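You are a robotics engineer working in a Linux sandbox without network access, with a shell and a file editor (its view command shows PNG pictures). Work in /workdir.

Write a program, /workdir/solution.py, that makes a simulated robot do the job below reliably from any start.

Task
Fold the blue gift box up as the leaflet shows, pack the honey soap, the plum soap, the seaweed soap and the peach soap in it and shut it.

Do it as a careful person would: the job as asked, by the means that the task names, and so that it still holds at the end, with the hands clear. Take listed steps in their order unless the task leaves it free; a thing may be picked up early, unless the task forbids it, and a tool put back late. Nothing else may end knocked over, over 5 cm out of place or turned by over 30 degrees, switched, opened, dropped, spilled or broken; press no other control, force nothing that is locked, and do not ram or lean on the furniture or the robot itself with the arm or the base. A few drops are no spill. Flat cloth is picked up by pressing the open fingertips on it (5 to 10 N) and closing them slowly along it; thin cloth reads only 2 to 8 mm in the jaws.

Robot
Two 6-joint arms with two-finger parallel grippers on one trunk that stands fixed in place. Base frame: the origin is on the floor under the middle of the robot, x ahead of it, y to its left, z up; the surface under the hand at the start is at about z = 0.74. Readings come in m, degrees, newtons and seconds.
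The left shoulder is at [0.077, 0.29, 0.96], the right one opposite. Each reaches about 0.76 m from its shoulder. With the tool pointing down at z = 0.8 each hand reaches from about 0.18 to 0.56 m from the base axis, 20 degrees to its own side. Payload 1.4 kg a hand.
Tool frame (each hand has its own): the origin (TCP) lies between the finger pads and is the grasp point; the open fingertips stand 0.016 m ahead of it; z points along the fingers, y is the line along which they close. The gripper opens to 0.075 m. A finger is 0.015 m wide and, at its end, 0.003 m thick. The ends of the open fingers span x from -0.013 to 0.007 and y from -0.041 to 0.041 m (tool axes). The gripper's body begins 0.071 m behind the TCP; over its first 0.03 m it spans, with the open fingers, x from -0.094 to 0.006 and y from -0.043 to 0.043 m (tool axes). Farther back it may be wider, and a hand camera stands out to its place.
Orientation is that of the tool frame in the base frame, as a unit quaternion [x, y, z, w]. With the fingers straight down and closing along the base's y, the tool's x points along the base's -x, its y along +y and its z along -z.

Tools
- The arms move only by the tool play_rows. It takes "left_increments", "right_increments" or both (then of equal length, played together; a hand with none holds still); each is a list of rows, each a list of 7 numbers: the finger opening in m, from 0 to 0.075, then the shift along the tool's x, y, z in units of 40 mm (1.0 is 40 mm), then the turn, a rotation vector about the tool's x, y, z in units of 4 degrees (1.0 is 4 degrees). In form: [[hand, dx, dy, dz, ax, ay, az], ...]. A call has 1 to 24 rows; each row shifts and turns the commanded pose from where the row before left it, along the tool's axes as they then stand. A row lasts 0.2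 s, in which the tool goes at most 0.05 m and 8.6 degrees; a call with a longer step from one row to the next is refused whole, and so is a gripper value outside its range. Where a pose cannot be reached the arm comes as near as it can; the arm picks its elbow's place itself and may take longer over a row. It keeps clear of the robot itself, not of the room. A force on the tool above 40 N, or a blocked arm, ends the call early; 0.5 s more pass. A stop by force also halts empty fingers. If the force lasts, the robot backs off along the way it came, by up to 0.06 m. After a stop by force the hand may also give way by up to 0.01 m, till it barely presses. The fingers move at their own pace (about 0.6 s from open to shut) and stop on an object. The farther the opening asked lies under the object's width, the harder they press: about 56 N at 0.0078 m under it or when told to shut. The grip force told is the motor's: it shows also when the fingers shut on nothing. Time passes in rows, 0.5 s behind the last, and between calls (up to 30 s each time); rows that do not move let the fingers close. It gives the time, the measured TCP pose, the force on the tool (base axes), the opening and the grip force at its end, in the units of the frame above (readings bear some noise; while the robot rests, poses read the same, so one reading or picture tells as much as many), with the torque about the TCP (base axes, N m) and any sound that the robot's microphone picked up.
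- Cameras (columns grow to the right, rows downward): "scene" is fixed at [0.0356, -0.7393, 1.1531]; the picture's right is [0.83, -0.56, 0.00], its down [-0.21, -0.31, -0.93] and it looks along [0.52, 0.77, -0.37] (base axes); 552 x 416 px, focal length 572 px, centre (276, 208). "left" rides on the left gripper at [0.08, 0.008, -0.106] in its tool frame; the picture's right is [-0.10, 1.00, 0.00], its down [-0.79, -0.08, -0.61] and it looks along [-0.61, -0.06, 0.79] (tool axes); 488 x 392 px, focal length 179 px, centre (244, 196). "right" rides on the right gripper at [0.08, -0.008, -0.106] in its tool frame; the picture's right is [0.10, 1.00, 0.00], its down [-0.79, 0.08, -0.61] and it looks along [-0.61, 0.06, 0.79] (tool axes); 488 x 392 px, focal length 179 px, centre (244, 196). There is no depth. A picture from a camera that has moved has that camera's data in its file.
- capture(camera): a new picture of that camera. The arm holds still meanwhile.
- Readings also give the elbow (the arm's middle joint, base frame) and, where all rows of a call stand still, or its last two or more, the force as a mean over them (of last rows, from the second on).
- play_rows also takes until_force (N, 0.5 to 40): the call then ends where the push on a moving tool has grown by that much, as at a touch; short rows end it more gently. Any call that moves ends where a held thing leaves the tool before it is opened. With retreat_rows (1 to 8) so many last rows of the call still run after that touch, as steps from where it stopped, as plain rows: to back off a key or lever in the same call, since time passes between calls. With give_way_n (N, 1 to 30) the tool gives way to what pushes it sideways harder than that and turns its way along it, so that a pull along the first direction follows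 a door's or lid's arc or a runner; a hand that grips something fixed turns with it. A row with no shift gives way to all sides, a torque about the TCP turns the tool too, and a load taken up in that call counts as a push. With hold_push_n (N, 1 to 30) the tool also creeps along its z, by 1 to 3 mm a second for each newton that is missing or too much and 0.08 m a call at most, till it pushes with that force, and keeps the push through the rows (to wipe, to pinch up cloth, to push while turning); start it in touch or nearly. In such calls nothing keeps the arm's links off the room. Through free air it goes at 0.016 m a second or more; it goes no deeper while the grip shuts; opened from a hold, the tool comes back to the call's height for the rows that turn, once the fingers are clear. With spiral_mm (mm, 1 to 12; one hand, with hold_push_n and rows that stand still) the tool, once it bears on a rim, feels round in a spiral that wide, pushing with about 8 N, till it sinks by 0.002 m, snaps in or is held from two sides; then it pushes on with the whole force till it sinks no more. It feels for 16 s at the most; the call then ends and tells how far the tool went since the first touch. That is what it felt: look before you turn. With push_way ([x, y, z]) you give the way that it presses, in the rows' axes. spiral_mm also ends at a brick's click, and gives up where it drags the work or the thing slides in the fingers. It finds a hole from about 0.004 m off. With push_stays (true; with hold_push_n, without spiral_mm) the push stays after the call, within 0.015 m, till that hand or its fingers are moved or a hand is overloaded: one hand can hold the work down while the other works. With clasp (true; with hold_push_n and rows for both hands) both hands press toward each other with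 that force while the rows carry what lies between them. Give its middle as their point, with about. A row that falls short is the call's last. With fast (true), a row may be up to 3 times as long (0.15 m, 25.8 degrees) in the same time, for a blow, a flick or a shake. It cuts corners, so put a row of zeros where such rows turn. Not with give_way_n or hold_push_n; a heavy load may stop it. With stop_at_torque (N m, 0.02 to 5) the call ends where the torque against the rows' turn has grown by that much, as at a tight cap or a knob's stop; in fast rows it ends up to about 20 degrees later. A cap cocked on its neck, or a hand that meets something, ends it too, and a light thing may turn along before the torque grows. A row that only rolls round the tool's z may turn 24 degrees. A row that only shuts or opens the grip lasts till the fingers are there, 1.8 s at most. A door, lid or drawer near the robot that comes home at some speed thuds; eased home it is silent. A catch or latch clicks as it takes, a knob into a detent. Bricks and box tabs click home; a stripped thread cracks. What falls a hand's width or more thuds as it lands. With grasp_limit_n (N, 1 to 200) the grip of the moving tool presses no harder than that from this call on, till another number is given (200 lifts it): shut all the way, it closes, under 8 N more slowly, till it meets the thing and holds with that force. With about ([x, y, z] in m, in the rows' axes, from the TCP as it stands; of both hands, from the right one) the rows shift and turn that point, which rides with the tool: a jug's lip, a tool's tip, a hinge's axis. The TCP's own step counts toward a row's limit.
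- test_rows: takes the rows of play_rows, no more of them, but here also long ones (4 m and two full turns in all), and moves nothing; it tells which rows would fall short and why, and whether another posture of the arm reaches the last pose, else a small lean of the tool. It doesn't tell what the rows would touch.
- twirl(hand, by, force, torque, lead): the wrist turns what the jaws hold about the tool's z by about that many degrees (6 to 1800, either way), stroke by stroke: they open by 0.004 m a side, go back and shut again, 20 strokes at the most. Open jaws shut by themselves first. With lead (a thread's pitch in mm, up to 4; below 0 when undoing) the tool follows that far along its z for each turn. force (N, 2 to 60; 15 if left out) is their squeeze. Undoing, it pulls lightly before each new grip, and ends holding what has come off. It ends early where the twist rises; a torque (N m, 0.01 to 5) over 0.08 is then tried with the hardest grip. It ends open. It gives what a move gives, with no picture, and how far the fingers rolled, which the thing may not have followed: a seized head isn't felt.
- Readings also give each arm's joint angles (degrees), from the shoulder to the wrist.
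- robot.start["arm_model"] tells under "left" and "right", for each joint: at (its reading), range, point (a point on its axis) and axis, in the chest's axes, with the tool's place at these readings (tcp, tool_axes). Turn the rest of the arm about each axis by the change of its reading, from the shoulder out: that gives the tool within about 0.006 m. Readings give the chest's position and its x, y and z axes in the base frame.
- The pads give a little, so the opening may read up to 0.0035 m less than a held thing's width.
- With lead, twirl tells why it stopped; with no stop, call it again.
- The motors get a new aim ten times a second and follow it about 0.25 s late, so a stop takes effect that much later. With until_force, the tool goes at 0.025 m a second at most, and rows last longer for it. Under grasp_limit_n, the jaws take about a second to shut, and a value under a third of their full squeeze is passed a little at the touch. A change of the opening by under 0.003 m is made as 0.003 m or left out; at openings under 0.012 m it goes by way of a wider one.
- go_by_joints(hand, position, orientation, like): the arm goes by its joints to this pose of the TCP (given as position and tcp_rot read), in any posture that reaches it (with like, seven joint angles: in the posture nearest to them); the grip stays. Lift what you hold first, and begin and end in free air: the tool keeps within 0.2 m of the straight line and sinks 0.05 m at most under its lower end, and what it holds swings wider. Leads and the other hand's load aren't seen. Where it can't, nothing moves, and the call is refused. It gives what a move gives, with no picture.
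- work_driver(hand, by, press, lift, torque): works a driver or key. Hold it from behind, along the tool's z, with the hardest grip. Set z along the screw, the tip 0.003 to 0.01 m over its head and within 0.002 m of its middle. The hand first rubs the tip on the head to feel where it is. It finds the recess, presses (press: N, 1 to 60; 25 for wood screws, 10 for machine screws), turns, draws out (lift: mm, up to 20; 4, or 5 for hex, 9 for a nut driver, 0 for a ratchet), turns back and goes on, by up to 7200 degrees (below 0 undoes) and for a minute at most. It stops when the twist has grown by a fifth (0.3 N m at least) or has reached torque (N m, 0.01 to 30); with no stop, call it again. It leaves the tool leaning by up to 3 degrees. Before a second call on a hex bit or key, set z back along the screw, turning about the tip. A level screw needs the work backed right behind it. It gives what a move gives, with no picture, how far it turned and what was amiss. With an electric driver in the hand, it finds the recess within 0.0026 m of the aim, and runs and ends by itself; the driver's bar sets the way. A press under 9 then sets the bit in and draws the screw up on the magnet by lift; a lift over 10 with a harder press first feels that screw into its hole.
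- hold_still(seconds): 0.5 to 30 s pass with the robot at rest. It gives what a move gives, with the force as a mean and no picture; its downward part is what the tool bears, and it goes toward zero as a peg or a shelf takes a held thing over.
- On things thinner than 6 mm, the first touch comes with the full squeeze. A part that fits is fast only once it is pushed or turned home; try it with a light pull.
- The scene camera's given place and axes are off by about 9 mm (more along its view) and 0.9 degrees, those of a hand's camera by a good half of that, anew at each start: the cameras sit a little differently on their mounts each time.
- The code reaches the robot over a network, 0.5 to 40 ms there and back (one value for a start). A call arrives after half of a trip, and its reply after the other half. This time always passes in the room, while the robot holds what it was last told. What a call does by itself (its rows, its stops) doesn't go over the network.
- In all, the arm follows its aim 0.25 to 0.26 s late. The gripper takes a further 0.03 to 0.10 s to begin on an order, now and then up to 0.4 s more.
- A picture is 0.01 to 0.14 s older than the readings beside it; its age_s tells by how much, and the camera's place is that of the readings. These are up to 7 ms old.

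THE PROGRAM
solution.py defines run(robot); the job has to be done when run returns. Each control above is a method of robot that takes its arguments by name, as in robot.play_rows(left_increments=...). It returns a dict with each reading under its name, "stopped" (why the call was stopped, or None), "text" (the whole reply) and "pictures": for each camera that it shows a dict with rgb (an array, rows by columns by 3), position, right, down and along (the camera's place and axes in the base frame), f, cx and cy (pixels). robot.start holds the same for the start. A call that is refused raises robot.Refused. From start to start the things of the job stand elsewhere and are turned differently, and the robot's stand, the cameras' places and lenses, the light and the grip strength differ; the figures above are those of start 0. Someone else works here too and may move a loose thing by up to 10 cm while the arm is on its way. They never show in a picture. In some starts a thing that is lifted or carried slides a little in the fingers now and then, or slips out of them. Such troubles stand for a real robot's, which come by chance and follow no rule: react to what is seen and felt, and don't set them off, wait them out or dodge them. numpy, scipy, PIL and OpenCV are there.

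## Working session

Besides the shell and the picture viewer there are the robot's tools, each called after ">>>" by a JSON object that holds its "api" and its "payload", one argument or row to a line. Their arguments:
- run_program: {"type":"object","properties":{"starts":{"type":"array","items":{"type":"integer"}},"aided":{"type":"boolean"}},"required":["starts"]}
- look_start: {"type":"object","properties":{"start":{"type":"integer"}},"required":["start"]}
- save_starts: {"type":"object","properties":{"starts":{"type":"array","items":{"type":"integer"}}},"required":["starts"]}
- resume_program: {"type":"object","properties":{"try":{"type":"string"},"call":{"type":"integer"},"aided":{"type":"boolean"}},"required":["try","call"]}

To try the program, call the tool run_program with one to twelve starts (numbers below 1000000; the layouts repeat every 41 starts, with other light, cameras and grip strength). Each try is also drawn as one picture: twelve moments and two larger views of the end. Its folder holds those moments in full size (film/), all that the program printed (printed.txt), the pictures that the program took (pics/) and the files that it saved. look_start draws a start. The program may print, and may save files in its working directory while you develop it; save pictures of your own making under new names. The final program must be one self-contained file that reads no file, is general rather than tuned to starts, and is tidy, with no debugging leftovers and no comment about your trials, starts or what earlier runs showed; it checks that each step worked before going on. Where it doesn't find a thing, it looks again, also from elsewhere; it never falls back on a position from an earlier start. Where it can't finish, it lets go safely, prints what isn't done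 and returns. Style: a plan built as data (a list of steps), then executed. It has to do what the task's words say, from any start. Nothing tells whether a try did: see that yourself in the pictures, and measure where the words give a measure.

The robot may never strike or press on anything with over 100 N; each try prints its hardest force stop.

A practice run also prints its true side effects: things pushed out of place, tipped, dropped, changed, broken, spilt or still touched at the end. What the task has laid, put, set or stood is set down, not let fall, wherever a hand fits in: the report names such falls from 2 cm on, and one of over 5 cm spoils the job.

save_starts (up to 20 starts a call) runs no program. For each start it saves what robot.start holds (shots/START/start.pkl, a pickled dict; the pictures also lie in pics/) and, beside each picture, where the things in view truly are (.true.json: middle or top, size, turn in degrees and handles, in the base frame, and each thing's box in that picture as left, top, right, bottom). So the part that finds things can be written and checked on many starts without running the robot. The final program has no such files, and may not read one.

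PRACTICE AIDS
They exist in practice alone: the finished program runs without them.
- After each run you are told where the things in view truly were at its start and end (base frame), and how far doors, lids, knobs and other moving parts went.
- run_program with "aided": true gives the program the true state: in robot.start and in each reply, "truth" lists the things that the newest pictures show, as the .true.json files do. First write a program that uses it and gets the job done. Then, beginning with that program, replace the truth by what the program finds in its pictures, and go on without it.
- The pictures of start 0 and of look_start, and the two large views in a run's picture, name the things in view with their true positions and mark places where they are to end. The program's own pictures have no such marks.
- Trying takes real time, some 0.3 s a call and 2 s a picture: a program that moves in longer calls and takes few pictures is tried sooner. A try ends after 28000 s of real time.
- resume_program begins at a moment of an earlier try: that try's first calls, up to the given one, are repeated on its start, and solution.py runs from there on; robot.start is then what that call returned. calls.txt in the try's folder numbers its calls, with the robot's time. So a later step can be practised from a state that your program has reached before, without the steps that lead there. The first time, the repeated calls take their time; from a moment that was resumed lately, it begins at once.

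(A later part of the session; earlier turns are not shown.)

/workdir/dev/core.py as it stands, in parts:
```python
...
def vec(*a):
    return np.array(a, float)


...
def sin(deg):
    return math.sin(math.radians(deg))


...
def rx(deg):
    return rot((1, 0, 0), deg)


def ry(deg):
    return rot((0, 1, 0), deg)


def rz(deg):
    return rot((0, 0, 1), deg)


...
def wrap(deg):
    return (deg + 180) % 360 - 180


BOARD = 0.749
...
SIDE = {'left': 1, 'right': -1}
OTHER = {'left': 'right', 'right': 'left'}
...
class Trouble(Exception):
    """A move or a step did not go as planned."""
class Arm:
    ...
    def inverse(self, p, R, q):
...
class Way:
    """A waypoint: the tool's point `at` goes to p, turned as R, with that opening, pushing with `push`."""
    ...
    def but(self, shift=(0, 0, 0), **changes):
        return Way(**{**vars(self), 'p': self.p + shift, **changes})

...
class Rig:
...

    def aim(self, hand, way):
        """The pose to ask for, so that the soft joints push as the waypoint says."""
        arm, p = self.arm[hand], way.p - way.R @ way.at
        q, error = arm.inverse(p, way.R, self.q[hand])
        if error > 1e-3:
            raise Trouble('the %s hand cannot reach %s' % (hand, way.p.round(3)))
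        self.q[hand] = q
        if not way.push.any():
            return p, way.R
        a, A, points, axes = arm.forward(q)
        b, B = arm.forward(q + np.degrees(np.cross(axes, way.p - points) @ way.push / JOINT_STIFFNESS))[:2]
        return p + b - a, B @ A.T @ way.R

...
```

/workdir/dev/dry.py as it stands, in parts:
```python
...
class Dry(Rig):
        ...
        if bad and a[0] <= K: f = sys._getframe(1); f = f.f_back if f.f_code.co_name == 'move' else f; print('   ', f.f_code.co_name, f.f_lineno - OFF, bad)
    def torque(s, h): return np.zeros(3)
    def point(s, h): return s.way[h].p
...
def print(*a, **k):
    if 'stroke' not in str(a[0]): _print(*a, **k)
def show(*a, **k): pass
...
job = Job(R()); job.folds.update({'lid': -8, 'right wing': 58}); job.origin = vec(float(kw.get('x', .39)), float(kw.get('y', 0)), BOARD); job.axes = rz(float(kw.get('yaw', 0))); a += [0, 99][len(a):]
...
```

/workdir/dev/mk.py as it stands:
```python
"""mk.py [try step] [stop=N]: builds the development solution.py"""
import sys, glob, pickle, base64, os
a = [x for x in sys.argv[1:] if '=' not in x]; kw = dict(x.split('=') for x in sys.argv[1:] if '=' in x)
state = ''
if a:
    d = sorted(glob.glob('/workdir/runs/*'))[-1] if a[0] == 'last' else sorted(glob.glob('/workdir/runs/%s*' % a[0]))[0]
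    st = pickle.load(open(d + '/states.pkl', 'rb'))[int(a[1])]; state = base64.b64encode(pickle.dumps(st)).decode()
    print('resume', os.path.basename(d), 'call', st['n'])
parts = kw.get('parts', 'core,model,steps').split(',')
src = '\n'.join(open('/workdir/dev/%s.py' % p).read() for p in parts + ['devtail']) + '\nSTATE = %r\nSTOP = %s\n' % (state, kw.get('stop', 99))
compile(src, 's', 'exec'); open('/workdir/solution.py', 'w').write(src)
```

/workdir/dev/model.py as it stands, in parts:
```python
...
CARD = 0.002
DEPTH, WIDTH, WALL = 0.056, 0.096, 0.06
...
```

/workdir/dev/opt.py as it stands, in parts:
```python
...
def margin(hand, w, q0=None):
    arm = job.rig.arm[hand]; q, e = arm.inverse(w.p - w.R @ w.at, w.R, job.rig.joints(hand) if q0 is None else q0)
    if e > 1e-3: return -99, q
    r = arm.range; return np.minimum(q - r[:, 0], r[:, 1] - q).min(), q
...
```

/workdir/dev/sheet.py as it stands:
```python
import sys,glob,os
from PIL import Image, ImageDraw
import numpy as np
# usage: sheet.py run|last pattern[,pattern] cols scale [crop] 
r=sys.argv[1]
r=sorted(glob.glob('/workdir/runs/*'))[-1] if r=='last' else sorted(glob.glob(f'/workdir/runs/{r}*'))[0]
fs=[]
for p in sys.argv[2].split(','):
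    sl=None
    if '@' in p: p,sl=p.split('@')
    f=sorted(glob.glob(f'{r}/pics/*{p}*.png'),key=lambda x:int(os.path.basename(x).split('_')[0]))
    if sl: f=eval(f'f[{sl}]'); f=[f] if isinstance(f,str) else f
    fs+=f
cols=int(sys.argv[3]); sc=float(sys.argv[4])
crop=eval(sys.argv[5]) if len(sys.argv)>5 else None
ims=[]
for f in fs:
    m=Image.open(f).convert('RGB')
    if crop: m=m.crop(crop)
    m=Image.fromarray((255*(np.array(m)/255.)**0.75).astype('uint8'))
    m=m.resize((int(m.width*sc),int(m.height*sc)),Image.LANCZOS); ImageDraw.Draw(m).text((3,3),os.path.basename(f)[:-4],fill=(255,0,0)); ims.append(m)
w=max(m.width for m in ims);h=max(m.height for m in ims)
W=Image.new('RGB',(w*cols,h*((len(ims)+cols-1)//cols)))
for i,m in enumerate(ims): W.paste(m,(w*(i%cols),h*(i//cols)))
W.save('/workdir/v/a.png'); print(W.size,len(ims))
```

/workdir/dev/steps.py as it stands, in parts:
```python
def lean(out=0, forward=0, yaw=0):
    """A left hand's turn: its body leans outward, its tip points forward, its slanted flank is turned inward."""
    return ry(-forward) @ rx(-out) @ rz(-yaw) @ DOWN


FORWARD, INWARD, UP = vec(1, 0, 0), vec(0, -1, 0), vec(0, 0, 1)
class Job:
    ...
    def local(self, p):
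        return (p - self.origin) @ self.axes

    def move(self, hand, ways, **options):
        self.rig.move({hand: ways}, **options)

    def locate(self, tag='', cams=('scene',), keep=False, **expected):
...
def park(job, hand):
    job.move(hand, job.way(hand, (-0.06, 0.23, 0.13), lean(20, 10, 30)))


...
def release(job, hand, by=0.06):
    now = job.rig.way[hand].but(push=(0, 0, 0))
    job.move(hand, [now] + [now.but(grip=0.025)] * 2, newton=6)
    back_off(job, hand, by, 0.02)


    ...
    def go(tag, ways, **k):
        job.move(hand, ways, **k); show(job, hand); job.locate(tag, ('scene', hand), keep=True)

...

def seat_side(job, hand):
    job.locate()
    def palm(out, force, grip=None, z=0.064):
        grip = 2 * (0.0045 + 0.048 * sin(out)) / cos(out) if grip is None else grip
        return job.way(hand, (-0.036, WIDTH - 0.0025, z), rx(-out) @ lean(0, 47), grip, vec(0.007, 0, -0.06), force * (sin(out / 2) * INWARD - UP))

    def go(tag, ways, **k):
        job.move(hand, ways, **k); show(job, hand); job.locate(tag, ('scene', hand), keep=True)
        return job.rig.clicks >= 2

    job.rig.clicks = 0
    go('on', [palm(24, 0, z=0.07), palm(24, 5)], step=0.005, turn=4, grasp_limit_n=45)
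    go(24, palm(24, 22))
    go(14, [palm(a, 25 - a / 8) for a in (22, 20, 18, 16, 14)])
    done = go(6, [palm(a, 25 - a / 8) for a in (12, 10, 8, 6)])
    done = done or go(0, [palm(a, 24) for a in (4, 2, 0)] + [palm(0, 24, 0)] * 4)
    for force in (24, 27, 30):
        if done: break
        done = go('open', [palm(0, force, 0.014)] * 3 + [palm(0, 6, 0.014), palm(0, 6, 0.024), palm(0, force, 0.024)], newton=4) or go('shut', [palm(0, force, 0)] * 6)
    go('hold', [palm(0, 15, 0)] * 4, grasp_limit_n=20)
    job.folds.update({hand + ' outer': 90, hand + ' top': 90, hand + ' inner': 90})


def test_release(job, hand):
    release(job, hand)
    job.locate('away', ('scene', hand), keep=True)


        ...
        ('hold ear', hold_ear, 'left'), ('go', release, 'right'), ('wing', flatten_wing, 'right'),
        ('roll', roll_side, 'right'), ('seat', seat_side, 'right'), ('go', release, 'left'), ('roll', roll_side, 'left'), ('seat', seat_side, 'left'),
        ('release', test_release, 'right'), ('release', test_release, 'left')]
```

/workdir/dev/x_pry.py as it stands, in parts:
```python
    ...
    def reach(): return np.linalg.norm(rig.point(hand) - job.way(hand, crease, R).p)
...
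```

View /workdir/v/a.png

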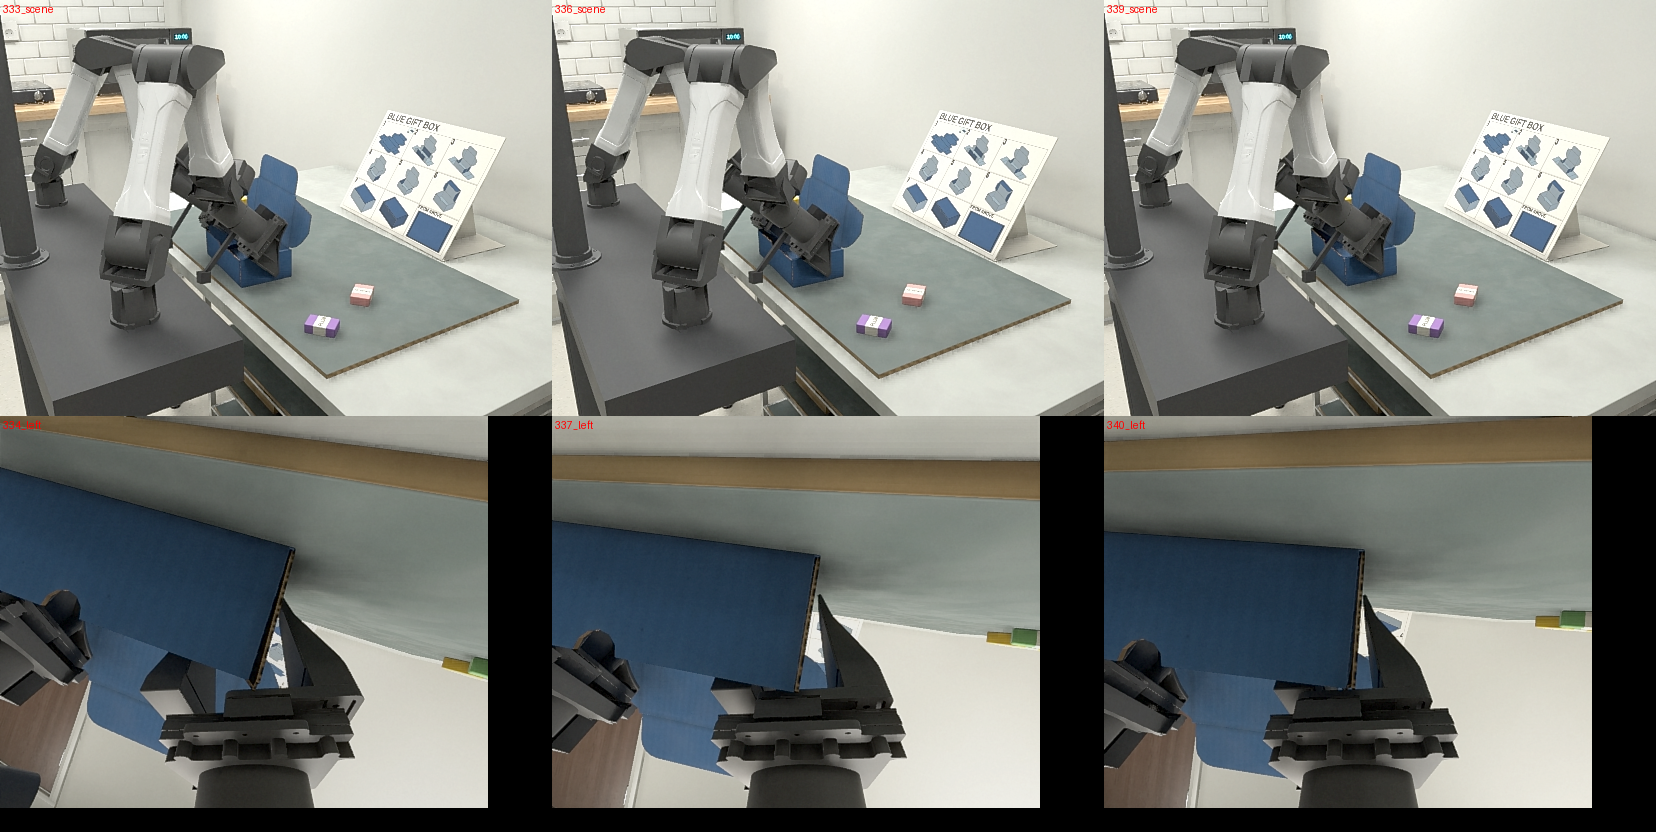

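```bash
cd /workdir; python3 - <<'E'
s=open('dev/steps.py').read()
s=s.replace("def seat_side(job, hand):","def seat_side(job, hand, alone=False):")
s=s.replace("""    go(24, palm(24, 22))
""","""    go(24, palm(24, 22))
    if alone:
        release(job, OTHER[hand], 0.08)
""")
s=s.replace("step=0.005, turn=4, grasp_limit_n=45)","step=0.005, turn=4, grasp_limit_n=35)")
s=s.replace("('seat', seat_side, 'left'),\n        ('release', test_release, 'right'), ('release', test_release, 'left')]","('seat', seat_side, 'left', True),\n        ('release', test_release, 'left'), ('pack', pack, 'right', 'peach', 0.06), ('pack', pack, 'left', 'honey', 0.06), ('pack', pack, 'right', 'plum', 0.02), ('pack', pack, 'left', 'seaweed', 0.02)]")
s=s.replace("def test_release(job, hand):",'''def pack(job, hand, name, y):
    job.locate()
    rig = job.rig
    soap = rig.robot.T[name + ' soap'] if rig.robot.T else {'centre': (0.5, 0.3 * SIDE[hand]), 'yaw': 30}
    pad = vec(-0.003, 0, 0.016)

    def grips():
        for flip in (0, 180):
            for out in (0, 10, 20, -10, -20):
                put = job.way(hand, (0, y, CARD + 0.004), lean(out, 0, 90), at=pad)
                spin = wrap(soap['yaw'] + flip - math.degrees(math.atan2(job.axes[1, 0], job.axes[0, 0])))
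                take = Way(vec(*soap['centre'][:2], BOARD + 0.004), rz(spin) @ put.R, 0.075, pad)
                yield min(20, rig.margin(hand, [take.but(0.07 * UP), take]), rig.margin(hand, [put.but(0.08 * UP), put])) - 0.1 * abs(out - 5) - 0.01 * abs(spin), take, put

    score, take, put = max(grips(), key=lambda g: g[0])
    print('   score', score)
    job.move(hand, [rig.way[hand].but(0.04 * UP, grip=0.075), take.but(0.07 * UP), take.but(0.03 * UP)]); job.locate('over', (hand,))
    job.move(hand, [take] * 2)
    job.move(hand, [take.but(grip=0)] * 6, grasp_limit_n=15); show(job, hand)
    job.move(hand, [take.but(0.08 * UP, grip=0), put.but(0.085 * UP)], step=0.025); job.locate('hover', ('scene', hand)); show(job, hand)
    job.move(hand, [put, put.but(push=-2 * UP)]); show(job, hand)
    job.move(hand, [put.but(grip=0.064)] * 3 + [put.but(0.09 * UP, grip=0.064)]); job.locate('put', ('scene', hand))
    if rig.robot.T: print('   soap', (job.local(vec(*rig.robot.T[name + ' soap']['centre'])) * 1000).round(), rig.robot.T[name + ' soap']['yaw'])
    park(job, hand)


def test_release(job, hand):''')
open('dev/steps.py','w').write(s)
s=open('dev/core.py').read()
s=s.replace("    def aim(self, hand, way):",'''    def margin(self, hand, ways):
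        """How many degrees the joints have to spare at these waypoints; below zero where they are out of reach."""
        arm, q, spare = self.arm[hand], self.arm[hand].at, 90
        for way in ways:
            q, error = arm.inverse(way.p - way.R @ way.at, way.R, q)
            spare = min(spare, -1000 * error if error > 1e-3 else np.minimum(q - arm.range[:, 0], arm.range[:, 1] - q).min())
        return spare

    def aim(self, hand, way):''')
open('dev/core.py','w').write(s)
E
python3 dev/dry.py 25 31 | uniq | grep -v "go .*low cam': [0-9]*}$"; python3 dev/mk.py 063 25
```

```text
25 seat
    release 238 {'r low cam': 21}
    back_off 44 {'r low cam': 21}
26 release
    release 238 {'l low cam': 21}
    back_off 44 {'l low cam': 21}
27 pack
   score 18.0
    pack 380 {'GAP': 16}
    pack 381 {'GAP': 23, 'r wrist/tuck': -5, 'r wrist/lid': -3}
    pack 382 {'r wrist/lid': -3, 'r wrist/tuck': -5, 'GAP': 14}
28 pack
   score 19.2
    pack 380 {'l palm/lid': 8, 'l palm/tuck': 0}
    pack 381 {'l wrist/tuck': -4, 'l wrist/lid': -3}
    pack 382 {'l wrist/lid': -3, 'l wrist/tuck': -4}
29 pack
   score 18.0
    pack 381 {'r wrist/tuck': -2, 'r wrist/lid': 0, 'r wrist/left wing': 5}
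    pack 382 {'r wrist/lid': 0, 'r wrist/tuck': -2, 'r wrist/left wing': 5}
30 pack
   score 19.2
    pack 380 {'l palm/tuck': 0, 'l palm/lid': 8}
    pack 381 {'l wrist/tuck': -1, 'l wrist/lid': 0, 'l wrist/right wing': 5}
    pack 382 {'l wrist/lid': 0, 'l wrist/tuck': -1, 'l wrist/right wing': 5}
resume 063_start23 call 275
```

```bash
cd /workdir; python3 - <<'E'
s=open('dev/steps.py').read()
s=s.replace("('release', test_release, 'left'), ('pack'","('release', test_release, 'left'), ('park', park, 'left'), ('park', park, 'right'), ('pack'")
s=s.replace("""                put = job.way(hand, (0, y, CARD + 0.004), lean(out, 0, 90), at=pad)
""","""                put = job.way(hand, (0.001, y, CARD + 0.004), lean(out, 0, 90), at=pad)
""")
s=s.replace("""    print('   score', score)
""","""    print('   score', score)
    put = put.but(R=job.axes @ ry(-4) @ job.axes.T @ put.R)
""")
open('dev/steps.py','w').write(s)
E
python3 dev/dry.py 27 33 | uniq | grep -v "go .*low cam': [0-9]*}$"; python3 dev/mk.py 063 25
```

```text
27 park
28 park
29 pack
   score 18.0
30 pack
   score 19.2
    pack 381 {'l palm/tuck': 1}
31 pack
   score 18.0
32 pack
   score 19.2
    pack 381 {'l palm/tuck': 1}
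resume 063_start23 call 275
```

>>> {"api": "resume_program", "payload": {
  "try": "063_start23",
  "call": 275,
  "aided": true
}}

```text
start 23: the program ran to its end; ended at 479 s after 54 calls; force stops 0; side effects: gift box flap is still touched; gift box left side is still touched; gift box left inner is still touched; gb peach is still touched; gift box lid is still touched; picture: runs/064_start23/film.png
truly, at the start (base frame, m): blue gift box middle [0.444, -0.01, 0.75], turned -90.0 degrees; honey soap middle [0.576, 0.369, 0.758], turned -109.0 degrees; blue gift box inside top [0.448, -0.01, 0.751], turned -90.0 degrees; plum soap middle [0.37, -0.324, 0.758], turned -51.0 degrees; seaweed soap middle [0.493, 0.327, 0.758], turned 129.0 degrees; peach soap middle [0.5, -0.272, 0.758], turned 41.0 degrees; blue gift box right front ear middle [0.36, -0.128, 0.75], turned to -0.0 degrees (shut 90.0, open 0.0); blue gift box front wall middle [0.358, -0.01, 0.75], turned to 0.0 degrees (shut 90.0, open 0.0); blue gift box right outer wall middle [0.444, -0.136, 0.75], turned to 0.0 degrees (shut 90.0, open 0.0); blue gift box right wall top middle [0.444, -0.168, 0.75], turned to -0.0 degrees (shut 90.0, open 0.0); blue gift box left front ear middle [0.36, 0.108, 0.75], turned to -0.0 degrees (shut 90.0, open 0.0); blue gift box right inner wall middle [0.444, -0.2, 0.75], turned to -0.0 degrees (shut 90.0, open 0.0); blue gift box left outer wall middle [0.444, 0.116, 0.75], turned to 0.0 degrees (shut 90.0, open 0.0); blue gift box right back ear middle [0.528, -0.128, 0.75], turned to 0.0 degrees (shut 90.0, open 0.0); blue gift box back wall middle [0.53, -0.01, 0.75], turned to -0.0 degrees (shut 90.0, open 0.0); gift box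 work board middle [0.528, -0.01, 0.744], turned -90.0 degrees
truly, at the end (base frame, m): blue gift box middle [0.215, 0.218, 0.859], turned -133.0 degrees; honey soap middle [0.576, 0.369, 0.758], turned -109.0 degrees; plum soap middle [0.371, -0.325, 0.758], turned -51.0 degrees; seaweed soap middle [0.493, 0.326, 0.758], turned 129.0 degrees; peach soap middle [0.279, 0.031, 0.852], turned 130.0 degrees; blue gift box left outer wall middle [0.296, 0.276, 0.869], turned to 90.0 degrees (shut 90.0, open 0.0); blue gift box left front ear middle [0.278, 0.293, 0.89], turned to 89.6 degrees (shut 90.0, open 0.0); blue gift box left lid wing middle [0.367, 0.235, 0.907], turned to -1.3 degrees (shut 90.0, open 0.0); blue gift box right lid wing middle [0.219, 0.075, 0.934], turned to -7.9 degrees (shut 90.0, open 0.0); blue gift box front wall middle [0.203, 0.24, 0.918], turned to 87.8 degrees (shut 90.0, open 0.0); blue gift box back wall middle [0.258, 0.175, 0.845], turned to 91.3 degrees (shut 90.0, open 0.0); blue gift box lid middle [0.291, 0.157, 0.92], turned to 21.5 degrees (shut 90.0, open 0.0); blue gift box right wall top middle [0.184, 0.127, 0.916], turned to 90.9 degrees (shut 90.0, open 0.0); blue gift box right inner wall middle [0.17, 0.141, 0.893], turned to 88.4 degrees (shut 90.0, open 0.0); blue gift box right outer wall middle [0.166, 0.137, 0.894], turned to 89.6 degrees (shut 90.0, open 0.0); blue gift box tuck flap middle [0.305, 0.157, 0.997], turned to 35.2 degrees (shut 90.0, open 0.0)
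truly, parts that move: blue gift box right front ear turns from 90 (shut) to 0 (open) degrees: -0 at the start, -0 to 92.8 on the way, 89.5 at the end; blue gift box front wall turns from 90 (shut) to 0 (open) degrees: 0 at the start, 0 to 88.1 on the way, 87.8 at the end; blue gift box right outer wall turns from 90 (shut) to 0 (open) degrees: 0 at the start, 0 to 90.6 on the way, 89.6 at the end; blue gift box right wall top turns from 90 (shut) to 0 (open) degrees: -0 at the start, -0 to 92 on the way, 90.9 at the end; blue gift box left front ear turns from 90 (shut) to 0 (open) degrees: -0 at the start, -0 to 92.3 on the way, 89.6 at the end; blue gift box right inner wall turns from 90 (shut) to 0 (open) degrees: -0 at the start, -0 to 115.7 on the way, 88.4 at the end; blue gift box left outer wall turns from 90 (shut) to 0 (open) degrees: 0 at the start, 0 to 90.5 on the way, 90 at the end; blue gift box right back ear turns from 90 (shut) to 0 (open) degrees: 0 at the start, 0 to 0 on the way, 0 at the end
```

```bash
cd /workdir; dev/log | sed 's/bw=.*lfe=[0-9]*//; s/rbe=.*rfe=[0-9]*//'
```

```text
STEP 25 seat #275
  #276   liw=107 low=90 lwt=12 l=-10  riw=88 rlw=-11 row=90 rwt=92 [0.39, -0.019, 0.75] -94.0 
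 t428  l [-36.  93.  64.] err [-7.  3. -6.] F [ 1.5 -1.8 -5.2] g52.5
  #279 on  liw=119 low=87 lwt=9 l=-10  riw=88 rlw=-11 row=90 rwt=92 [0.39, -0.019, 0.75] -94.0 
 t430  l [-36.  93.  64.] err [-9.  5. -8.] F [  1.   -5.6 -22.6] g52.2
  #282 24  liw=120 low=88 lwt=9 l=-10  riw=88 rlw=-11 row=90 rwt=92 [0.39, -0.019, 0.75] -94.0 
 t434  l [-36.  93.  64.] err [-12.   3. -13.] F [ -2.2   0.4 -16.9] g32.9
  #287 14  liw=78 low=90 lwt=76 l=-10  riw=88 rlw=-11 row=90 rwt=91 [0.387, -0.025, 0.752] -95.0 2
 t436  l [-36.  93.  64.] err [-12.   5. -14.] F [ -2.2   1.6 -17.6] g20.4
  #290 6  liw=90 low=90 lwt=76 l=-10  riw=88 rlw=-11 row=90 rwt=91 [0.392, -0.027, 0.75] -92.0 
 t438  l [-36.  93.  64.] err [-11.   4. -12.] F [ -0.9   2.5 -18.6] g12.6
  #293 0  liw=98 low=90 lwt=76 l=-10  riw=88 rlw=-11 row=90 rwt=91 [0.398, -0.025, 0.75] -87.0 
 t441  l [-36.  93.  64.] err [-11.   6. -13.] F [ -1.2   1.3 -19.3] g23.7
  #296 open  liw=86 low=89 lwt=76 l=-10  riw=88 rlw=-11 row=90 rwt=91 [0.399, -0.022, 0.757] -87.0 5
 t444  l [-36.  93.  64.] err [-11.   5. -12.] F [ -1.    1.4 -19.3] g12.2
  #299 shut  liw=100 low=90 lwt=76 l=-10  riw=88 rlw=-11 row=90 rwt=91 [0.4, -0.022, 0.75] -87.0 
 t447  l [-36.  93.  64.] err [-12.   7. -14.] F [ -1.3   1.5 -21.7] g24.4
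  #302 open  liw=83 low=89 lwt=76 l=-10  riw=88 rlw=-11 row=90 rwt=91 [0.4, -0.02, 0.757] -87.0 4
 t450  l [-36.  93.  64.] err [-13.   7. -13.] F [ -0.6   1.1 -23.1] g11.8
  #305 shut  liw=101 low=90 lwt=76 l=-10  riw=88 rlw=-11 row=90 rwt=91 [0.401, -0.02, 0.751] -87.0 1
 t454  l [-36.  93.  64.] err [-13.   6. -15.] F [ -2.4   2.1 -22.8] g24.1
  #308 open  liw=76 low=89 lwt=76 l=-10  riw=88 rlw=-11 row=90 rwt=91 [0.4, -0.018, 0.75] -87.0 
 t456  l [-36.  93.  64.] err [-13.  10. -15.] F [ -1.6   1.2 -24.7] g12.9
  #311 shut  liw=100 low=90 lwt=76 l=-10  riw=88 rlw=-11 row=90 rwt=91 [0.4, -0.018, 0.75] -87.0 1
 t458  l [-36.  93.  64.] err [-10.   6. -10.] F [  0.    0.7 -11.7] g10.0
  #314 hold  liw=104 low=90 lwt=76 l=-10  riw=88 rlw=-11 row=90 rwt=91 [0.398, -0.019, 0.75] -88.0 1
STEP 26 release #314
  #318 away  liw=91 low=88 lwt=76 l=-10  riw=88 rlw=-10 row=90 rwt=91 [0.37, -0.005, 0.778] -87.0 17
STEP 27 park #318
STEP 28 park #319
STEP 29 pack #320
  #321   liw=109 low=90 lwt=76 l=-10  riw=88 rlw=-12 row=90 rwt=91 [0.265, 0.158, 0.87] -130.0 34
   score 18.51
  #323 over  liw=109 low=90 lwt=76 l=-10  riw=88 rlw=-12 row=90 rwt=91 [0.265, 0.158, 0.869] -130.0 34
 t474  r [ 457. -179.    4.] err [2. 2. 3.] F [ 0.1 -0.3 -1.1] g53.6
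   NOTE 326 the right forearm leant on something, up to 27 N
   NOTE 326 stops so far: 1
   NOTE 326 stopped in row 23 (right hand): the arm was blocked; the commanded pose is now the measured one
FAILED Trouble('a move ended early: stopped in row 23 (right hand): the arm was blocked; the commanded pose is now the measured one')
[('pack', 'job.move(hand, [take.but(0.08 * UP, grip=0), put.but(0.085 * UP)], ste'), ('move', 'self.rig.move({hand: ways}, **options)')]
  #329 end  liw=111 llw=-1 low=90 lwt=76 l=22  riw=88 rlw=-8 row=90 rwt=91 tf=35 [0.215, 0.218, 0.859] -133.0 42
```

```bash
cd /workdir; python3 dev/sheet.py last "left@1:7" 3 1.3 "(60,100,460,392)"; cp v/a.png v/b.png;  python3 dev/sheet.py 062 "right@1:7" 3 1.3 "(30,100,430,392)"; python3 -c "
from PIL import Image
a=Image.open('/workdir/v/a.png');b=Image.open('/workdir/v/b.png')
W=Image.new('RGB',(a.width,a.height+b.height));W.paste(b,(0,0));W.paste(a,(0,b.height));W.save('/workdir/v/a.png')"
```

```text
(1560, 758) 6
(1560, 758) 6
```

View /workdir/v/a.png

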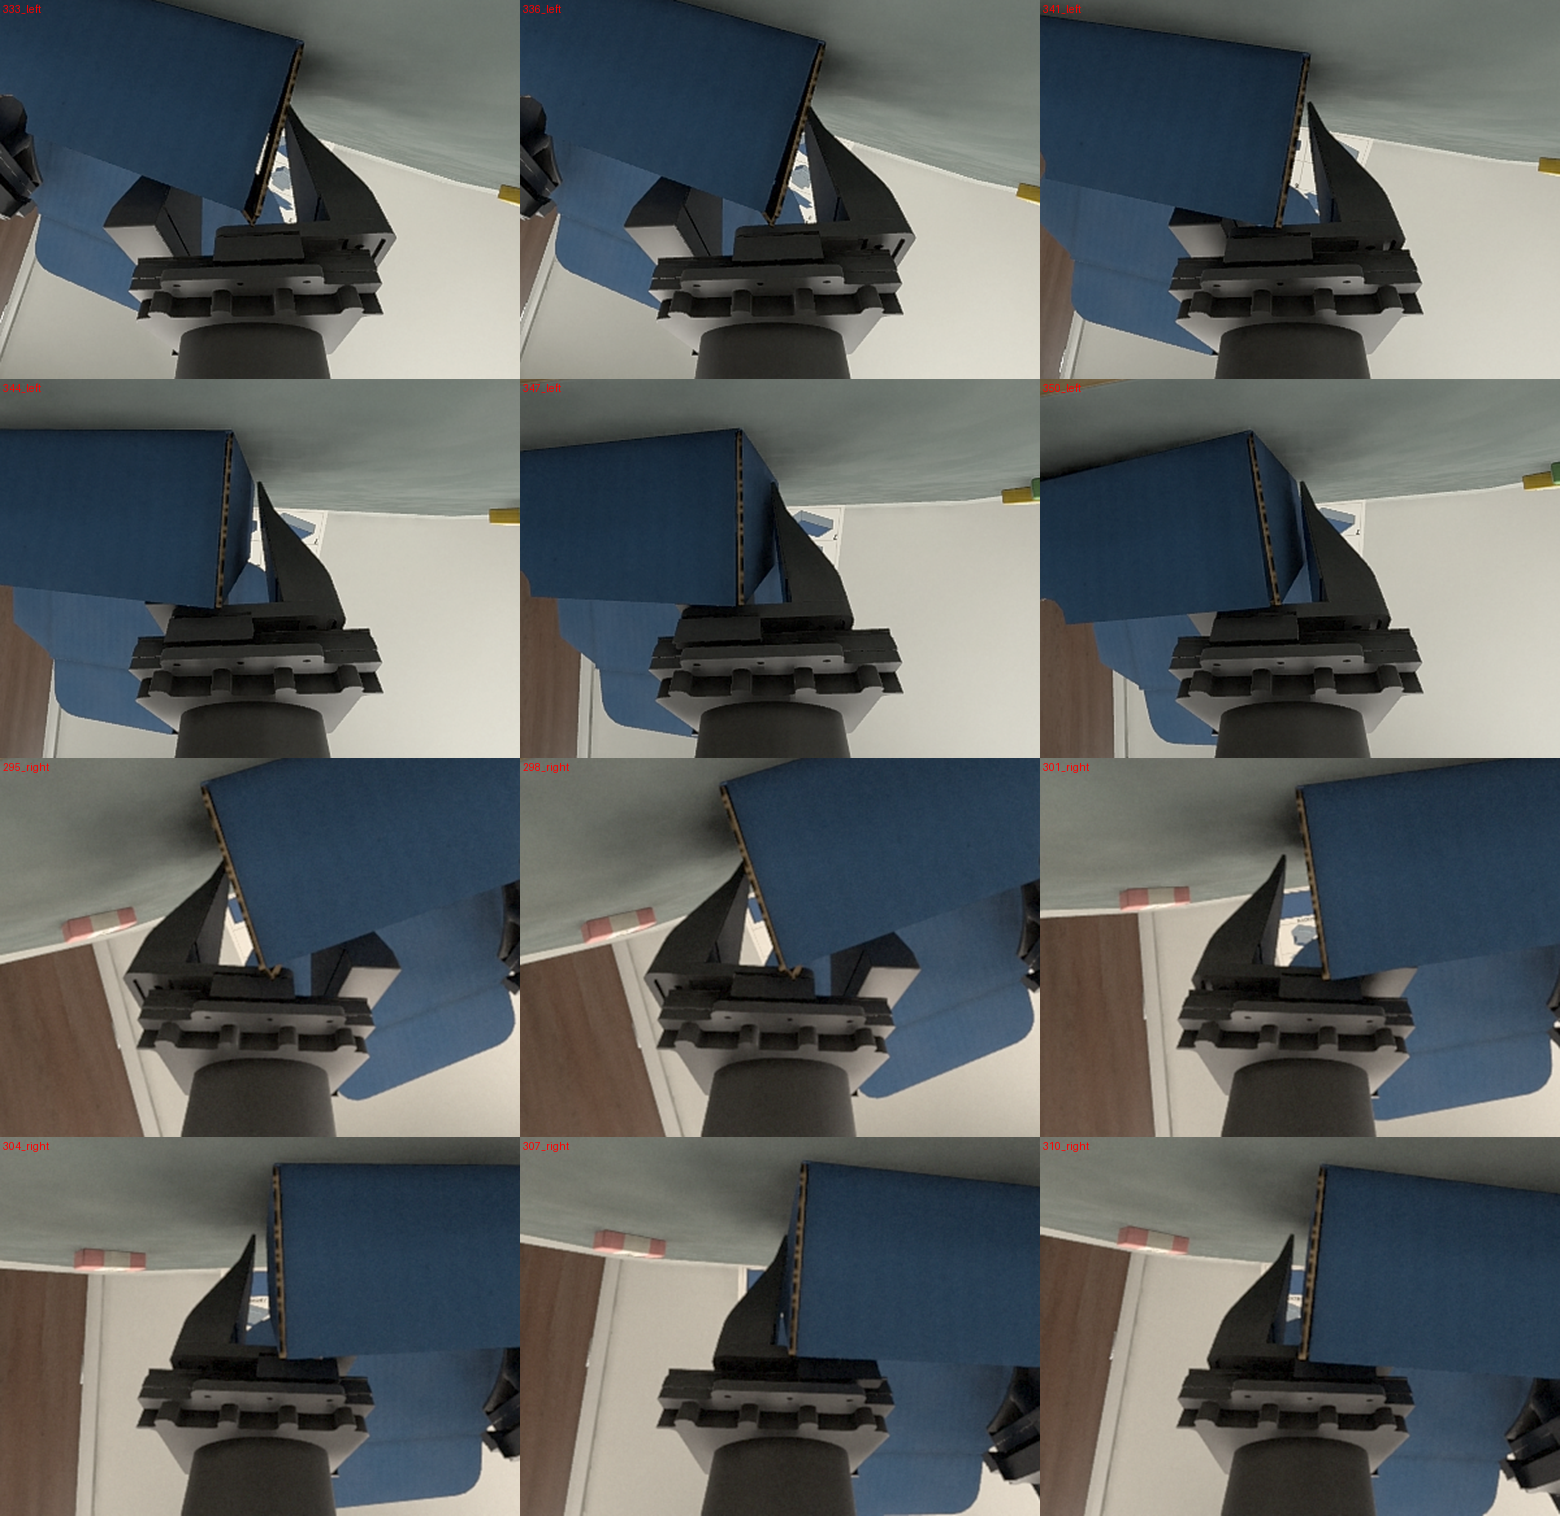

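```bash
cd /workdir; python3 - <<'E'
s=open('dev/steps.py').read()
a=s.index("def seat_side("); b=s.index("def pack(")
s=s[:a]+'''def seat_side(job, hand):
    job.locate()
    rig, ridge = job.rig, vec(-0.026, WIDTH - 0.0025, 0.064)

    def palm(out, force, grip, gap=0.003, lift=0.0):
        return job.way(hand, ridge + lift * UP, rx(-out) @ lean(0, 47), grip, vec(0.007, grip / 2 - gap, -0.06), force * (sin(out / 2) * INWARD - UP))

    def go(tag, ways, **k):
        job.move(hand, ways, **k); show(job, hand); job.locate(tag, ('scene', hand), keep=True)
        return rig.clicks >= 2

    rig.clicks = 0
    go('on', [palm(24, 0, 0.052, 0.026, 0.006), palm(24, 5, 0.052, 0.026)], step=0.005, turn=4, grasp_limit_n=25)
    go('crack', [palm(24, 22, 0.052, 0.026)] + [palm(24 - k, 23, 0.052 - 0.003 * k, 0.026) for k in range(1, 7)])
    go('light', [palm(18, 0, 0.034, 0.026, 0.004), palm(8, 0, 0.024, 0.011, 0.005), palm(0, 0, 0.013, 0.006, 0.005)] + [palm(0, 0, 0, 0, 0.005)] * 4, newton=5, turn=4)
    ridge[1] = abs(job.local(rig.point(hand))[1])
    print('   ridge', ridge)
    for force in (20, 24, 28, 28):
        if (go('press', [palm(0, 3, 0.014), palm(0, force, 0.014)]) or go('shut', [palm(0, force, g) for g in (0.011, 0.008, 0, 0, 0, 0)])
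                or go('open', [palm(0, force, 0.014)] * 3 + [palm(0, 3, 0.014)], newton=4)):
            break
    else:
        raise Trouble('no click')
    go('hold', [palm(0, 3, 0.006)] * 2 + [palm(0, 14, 0, 0)] * 3, grasp_limit_n=20, newton=5)
    job.folds.update({hand + ' outer': 90, hand + ' top': 90, hand + ' inner': 90})


'''+s[b:]
s=s.replace("('seat', seat_side, 'left', True),\n        ('release', test_release, 'left'),","('seat', seat_side, 'left'),\n        ('release', test_release, 'left'), ('release', test_release, 'right'),")
open('dev/steps.py','w').write(s)
E
python3 dev/dry.py 22 27 | uniq | grep -v "low cam': [0-9]*}$"; python3 dev/mk.py 061 22
```

```text
22 seat
   ridge [-0.026  0.093  0.064]
resume 061_start23 call 240Traceback (most recent call last):
  File "/workdir/dev/dry.py", line 74, in <module>
    action(job, *args)
    ~~~~~~^^^^^^^^^^^^
  File "<string>", line 630, in seat_side
Trouble: no click
```

```bash
cd /workdir; sed -i 's/^    def torque(s, h): return np.zeros(3)/    clicks = property(lambda s: 2, lambda s, v: None)\n    def torque(s, h): return np.zeros(3)/' dev/dry.py; python3 dev/dry.py 22 28 | uniq | grep -v "low cam': [0-9]*}$"; python3 dev/mk.py 061 22
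```

```text
22 seat
   ridge [-0.026  0.093  0.064]
23 go
24 roll
    roll_side 318 {'l low palm': 25}
25 seat
   ridge [-0.026  0.093  0.064]
26 release
27 release
28 park
resume 061_start23 call 240
```

>>> {"api": "resume_program", "payload": {
  "try": "061_start23",
  "call": 240,
  "aided": true
}}

```text
start 23: the program ran to its end; ended at 515 s after 123 calls; force stops 0; side effects: gift box on the floor; picture: runs/065_start23/film.png
truly, at the start (base frame, m): blue gift box middle [0.444, -0.01, 0.75], turned -90.0 degrees; honey soap middle [0.576, 0.369, 0.758], turned -109.0 degrees; blue gift box inside top [0.448, -0.01, 0.751], turned -90.0 degrees; plum soap middle [0.37, -0.324, 0.758], turned -51.0 degrees; seaweed soap middle [0.493, 0.327, 0.758], turned 129.0 degrees; peach soap middle [0.5, -0.272, 0.758], turned 41.0 degrees; blue gift box right front ear middle [0.36, -0.128, 0.75], turned to -0.0 degrees (shut 90.0, open 0.0); blue gift box front wall middle [0.358, -0.01, 0.75], turned to 0.0 degrees (shut 90.0, open 0.0); blue gift box right outer wall middle [0.444, -0.136, 0.75], turned to 0.0 degrees (shut 90.0, open 0.0); blue gift box right wall top middle [0.444, -0.168, 0.75], turned to -0.0 degrees (shut 90.0, open 0.0); blue gift box left front ear middle [0.36, 0.108, 0.75], turned to -0.0 degrees (shut 90.0, open 0.0); blue gift box right inner wall middle [0.444, -0.2, 0.75], turned to -0.0 degrees (shut 90.0, open 0.0); blue gift box left outer wall middle [0.444, 0.116, 0.75], turned to 0.0 degrees (shut 90.0, open 0.0); blue gift box right back ear middle [0.528, -0.128, 0.75], turned to 0.0 degrees (shut 90.0, open 0.0); blue gift box back wall middle [0.53, -0.01, 0.75], turned to -0.0 degrees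 (shut 90.0, open 0.0); gift box work board middle [0.528, -0.01, 0.744], turned -90.0 degrees
truly, at the end (base frame, m): blue gift box middle [0.348, 0.095, 0.057], turned -60.0 degrees; honey soap middle [0.32, 0.141, 0.758], turned -149.0 degrees; blue gift box inside top [0.349, 0.096, 0.053], turned -60.0 degrees; plum soap middle [0.37, -0.325, 0.758], turned -51.0 degrees; seaweed soap middle [0.493, 0.326, 0.758], turned 129.0 degrees; peach soap middle [0.393, -0.08, 0.758], turned 176.0 degrees; gift box work board middle [0.528, -0.011, 0.744], turned -90.0 degrees
truly, parts that move: blue gift box right front ear turns from 90 (shut) to 0 (open) degrees: -0 at the start, -0 to 90.9 on the way, 89.5 at the end; blue gift box front wall turns from 90 (shut) to 0 (open) degrees: 0 at the start, 0 to 89.4 on the way, 89.4 at the end; blue gift box right outer wall turns from 90 (shut) to 0 (open) degrees: 0 at the start, 0 to 90.4 on the way, 89.6 at the end; blue gift box right wall top turns from 90 (shut) to 0 (open) degrees: -0 at the start, -0 to 93.1 on the way, 91.5 at the end; blue gift box left front ear turns from 90 (shut) to 0 (open) degrees: -0 at the start, -0 to 91.2 on the way, 89.5 at the end; blue gift box right inner wall turns from 90 (shut) to 0 (open) degrees: -0 at the start, -0 to 116.4 on the way, 87.8 at the end; blue gift box left outer wall turns from 90 (shut) to 0 (open) degrees: 0 at the start, 0 to 90.4 on the way, 89.6 at the end; blue gift box right back ear turns from 90 (shut) to 0 (open) degrees: 0 at the start, 0 to 0 on the way, 0 at the end
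```

```bash
cd /workdir; dev/log | sed 's/bw=.*lfe=[0-9]*//; s/rbe=.*rfe=[0-9]*//'
```

```text
STEP 22 seat #240
  #241   liw=24 l=-8  riw=104 rlw=-11 row=90 rwt=20 [0.389, -0.012, 0.75] -92.0 
 t393  r [-26. -94.  64.] err [-4.  0.  2.] F [  4.9   3.5 -10.5] g52.2
  #244 on  liw=24 l=-8  riw=116 rlw=-11 row=90 rwt=18 [0.389, -0.012, 0.75] -92.0 
 t396  r [-26. -94.  64.] err [-7.  3. -4.] F [  0.7   1.7 -22. ] g34.8
  #247 crack  liw=24 l=-8  riw=89 rlw=-11 row=90 rwt=66 [0.389, -0.012, 0.75] -92.0 
 t401  r [-26. -94.  69.] err [1. 2. 1.] F [-0.4 -0.6  0.4] g5.9
  #250 light  liw=24 l=-8  riw=89 rlw=-11 row=90 rwt=63 [0.389, -0.012, 0.75] -92.0 
   ridge [-0.026   0.0916  0.064 ]
 t403  r [-26. -92.  64.] err [-5. -2. -5.] F [ -0.3  -0.7 -17.8] g14.1
  #253 press  liw=24 l=-8  riw=89 rlw=-11 row=90 rwt=75 [0.389, -0.013, 0.75] -92.0 
 t405  r [-26. -92.  64.] err [-4.  1. -5.] F [ -0.5  -1.4 -16.7] g5.9
  #256 shut  liw=24 l=-8  riw=89 rlw=-11 row=90 rwt=73 [0.389, -0.013, 0.75] -92.0 
 t407  r [-26. -92.  64.] err [-2. -1. -2.] F [ 0.7 -0.3 -2.6] g14.1
  #259 open  liw=24 l=-8  riw=89 rlw=-11 row=90 rwt=75 [0.389, -0.013, 0.75] -92.0 
 t410  r [-26. -92.  64.] err [-7. -4. -7.] F [ -0.4  -0.6 -21.3] g14.1
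  #262 press  liw=24 l=-8  riw=89 rlw=-11 row=89 rwt=76 [0.389, -0.013, 0.75] -92.0 
 t411  r [-26. -92.  64.] err [-7. -0. -7.] F [ -0.4  -1.5 -20.5] g5.9
  #265 shut  liw=24 l=-8  riw=89 rlw=-11 row=90 rwt=73 [0.389, -0.013, 0.75] -92.0 
 t414  r [-26. -92.  64.] err [-3. -1. -3.] F [ 0.3 -0.3 -2.2] g14.1
  #268 open  liw=24 l=-8  riw=89 rlw=-11 row=90 rwt=75 [0.389, -0.013, 0.75] -92.0 
 t416  r [-26. -92.  64.] err [-8. -4. -8.] F [ -0.1  -0.9 -25.4] g14.1
  #271 press  liw=24 l=-8  riw=89 rlw=-11 row=90 rwt=76 [0.389, -0.013, 0.75] -92.0 
 t418  r [-26. -92.  64.] err [-7. -1. -7.] F [ -0.6  -1.5 -24.5] g5.9
  #274 shut  liw=24 l=-8  riw=89 rlw=-11 row=90 rwt=73 [0.389, -0.013, 0.75] -92.0 
 t420  r [-26. -92.  64.] err [-2. -2. -3.] F [ 0.1 -0.3 -1.8] g14.4
  #277 open  liw=24 l=-8  riw=89 rlw=-11 row=90 rwt=78 [0.389, -0.013, 0.75] -92.0 
 t423  r [-26. -92.  64.] err [-8. -4. -8.] F [ -0.6  -1.  -24.8] g14.4
  #280 press  liw=24 l=-8  riw=89 rlw=-11 row=90 rwt=78 [0.389, -0.013, 0.75] -92.0 
 t425  r [-26. -92.  64.] err [-7. -1. -8.] F [ -0.6  -1.5 -24.5] g5.9
  #283 shut  liw=24 l=-10  riw=89 rlw=-11 row=90 rwt=74 [0.389, -0.013, 0.75] -92.0 
   NOTE 284 heard: click, click
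 t428  r [-26. -92.  64.] err [-2. -3. -4.] F [-0.4  0.2 -1.3] g13.7
  #286 open  liw=24 l=-10  riw=89 rlw=-11 row=90 rwt=93 [0.389, -0.013, 0.75] -92.0 
 t430  r [-26. -92.  64.] err [-3. -0. -5.] F [ -1.1  -0.9 -10.6] g5.9
  #289 hold  liw=24 l=-10  riw=89 rlw=-11 row=90 rwt=93 [0.389, -0.013, 0.75] -92.0 
STEP 23 go #289
STEP 24 roll #291
  #292   liw=24 l=-10  riw=89 rlw=-11 row=90 rwt=93 [0.389, -0.013, 0.75] -92.0 
 t442  l [-12.  99.  44.] err [0. 0. 0.] F [-0.4 -1.2  0. ] g0.0
  #296 up  liw=24 low=84 lwt=1 l=-10  riw=89 rlw=-11 row=90 rwt=93 [0.392, -0.018, 0.75] -93.0 
 t444  l [-12.  98.  44.] err [ 0. -1. -1.] F [-0.4  0.2  0.7] g59.9
  #299 open  liw=32 low=90 lwt=5 l=-10  riw=88 rlw=-11 row=90 rwt=93 [0.392, -0.018, 0.75] -93.0 
 t449  l [ 3. 98. 28.] err [-9. -3. -3.] F [ 1.  -0.3 -2.4] g48.1
  #302 112  liw=105 low=90 lwt=11 l=-10  riw=88 rlw=-11 row=90 rwt=93 [0.392, -0.018, 0.75] -93.0 
STEP 25 seat #302
  #303   liw=105 low=90 lwt=11 l=-10  riw=88 rlw=-11 row=90 rwt=93 [0.392, -0.018, 0.75] -93.0 
 t451  l [-26.  93.  64.] err [-7.  4. -7.] F [ 1.2 -1.6 -4.6] g52.2
  #306 on  liw=120 low=87 lwt=10 l=-10  riw=88 rlw=-11 row=90 rwt=93 [0.392, -0.018, 0.75] -93.0 
 t454  l [-26.  93.  64.] err [ -9.   2. -11.] F [ -2.1  -0.7 -18. ] g31.4
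  #309 crack  liw=100 low=90 lwt=53 l=-10  riw=88 rlw=-11 row=90 rwt=93 [0.392, -0.018, 0.75] -93.0 
 t458  l [-26.  93.  69.] err [-3.  3. -1.] F [ 1.3 -0.8 -1.4] g5.6
  #312 light  liw=120 low=90 lwt=60 l=-10  riw=88 rlw=-11 row=90 rwt=93 [0.392, -0.018, 0.75] -93.0 
   ridge [-0.026   0.0959  0.064 ]
 t460  l [-26.  96.  64.] err [-10.   6. -11.] F [ -0.9   0.7 -16. ] g13.7
  #315 press  liw=98 low=89 lwt=76 l=-10  riw=88 rlw=-11 row=90 rwt=93 [0.392, -0.018, 0.75] -93.0 
 t462  l [-26.  96.  64.] err [ -9.   2. -11.] F [ -1.4   1.7 -14.6] g5.9
  #318 shut  liw=107 low=90 lwt=73 l=-10  riw=88 rlw=-11 row=90 rwt=93 [0.392, -0.018, 0.75] -93.0 
   NOTE 319 heard: click, click
 t464  l [-26.  96.  64.] err [ -8.   4. -11.] F [-1.2  0.9  2. ] g13.7
  #321 open  liw=88 low=90 lwt=73 l=-10  riw=88 rlw=-11 row=90 rwt=93 [0.392, -0.018, 0.75] -93.0 
 t466  l [-26.  96.  64.] err [ -9.   3. -11.] F [-1.6  1.4 -8.4] g5.9
  #324 hold  liw=90 low=90 lwt=73 l=-10  riw=88 rlw=-11 row=90 rwt=93 [0.392, -0.018, 0.75] -93.0 
STEP 26 release #324
  #328 away  liw=90 low=90 lwt=89 l=-10  riw=88 rlw=-11 row=90 rwt=93 [0.392, -0.018, 0.75] -93.0 
STEP 27 release #328
  #332 away  liw=90 low=90 lwt=89 l=-10  riw=88 rlw=-11 row=90 rwt=92 [0.393, -0.016, 0.75] -93.0 
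STEP 28 park #332
STEP 29 park #333
STEP 30 pack #334
  #335   liw=90 low=90 lwt=89 l=-10  riw=88 rlw=-11 row=90 rwt=92 [0.393, -0.016, 0.75] -93.0 
   score 18.14
  #337 over  liw=90 low=90 lwt=89 l=-10  riw=88 rlw=-11 row=90 rwt=92 [0.393, -0.016, 0.75] -93.0 
 t485  r [ 120. -251.    4.] err [1. 1. 0.] F [ 0.  -0.1 -0.2] g53.6
  #342 hover  liw=90 low=90 lwt=89 l=-8  riw=88 rlw=-5 row=90 rwt=92 [0.3, 0.048, 0.75] -125.0 6
 t490  r [146. -49.  91.] err [ 1. -1. -4.] F [-0.2  0.3  1.6] g53.6
 t492  r [146. -49.   6.] err [-2.  1. -1.] F [ 0.1 -0.3 -1.4] g53.6
   NOTE 344 heard: thud
  #346 put  liw=90 low=90 lwt=89 l=-8  riw=88 rlw=-5 row=90 rwt=92 [0.348, 0.095, 0.057] -60.0 87
   soap [ -49. -174.    9.] 176.0
STEP 31 pack #347
  #348   liw=90 low=90 lwt=89 l=-8  riw=88 rlw=-5 row=90 rwt=92 [0.348, 0.095, 0.057] -60.0 87
   score 18.09
  #350 over  liw=90 low=90 lwt=89 l=-8  riw=88 rlw=-5 row=90 rwt=92 [0.348, 0.095, 0.057] -60.0 87
 t505  l [334. 122.   4.] err [-1. -1.  1.] F [-0.1  0.1 -0.3] g54.0
  #355 hover  liw=90 low=90 lwt=89 l=-8  riw=88 rlw=-5 row=90 rwt=92 [0.348, 0.095, 0.057] -60.0 87
 t509  l [ 1. 60. 91.] err [-2.  0. -3.] F [-0.6  0.6  2.6] g54.0
 t512  l [ 1. 60.  6.] err [-2.  0. -0.] F [ 0.2 -0.  -2.3] g54.0
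  #359 put  liw=90 low=90 lwt=89 l=-8  riw=88 rlw=-5 row=90 rwt=92 [0.348, 0.095, 0.057] -60.0 87
   soap [-1. 54.  9.] -149.0
   NOTE 360 left hand out of reach, approached as far as the arm can: row 5 (row 5: the arm would meet the robot's body; short by 0.021 m and 7.0 degrees)
FAILED Trouble('a move ended early: out of reach')
[('pack', 'park(job, hand)'), ('park', 'job.move(hand, job.way(hand, (-0.06, 0.23, 0.13), lean(20, 10, 30)))')]
  #363 end  liw=90 low=90 lwt=89 l=-8  riw=88 rlw=-5 row=90 rwt=92 [0.348, 0.095, 0.057] -60.0 87
```

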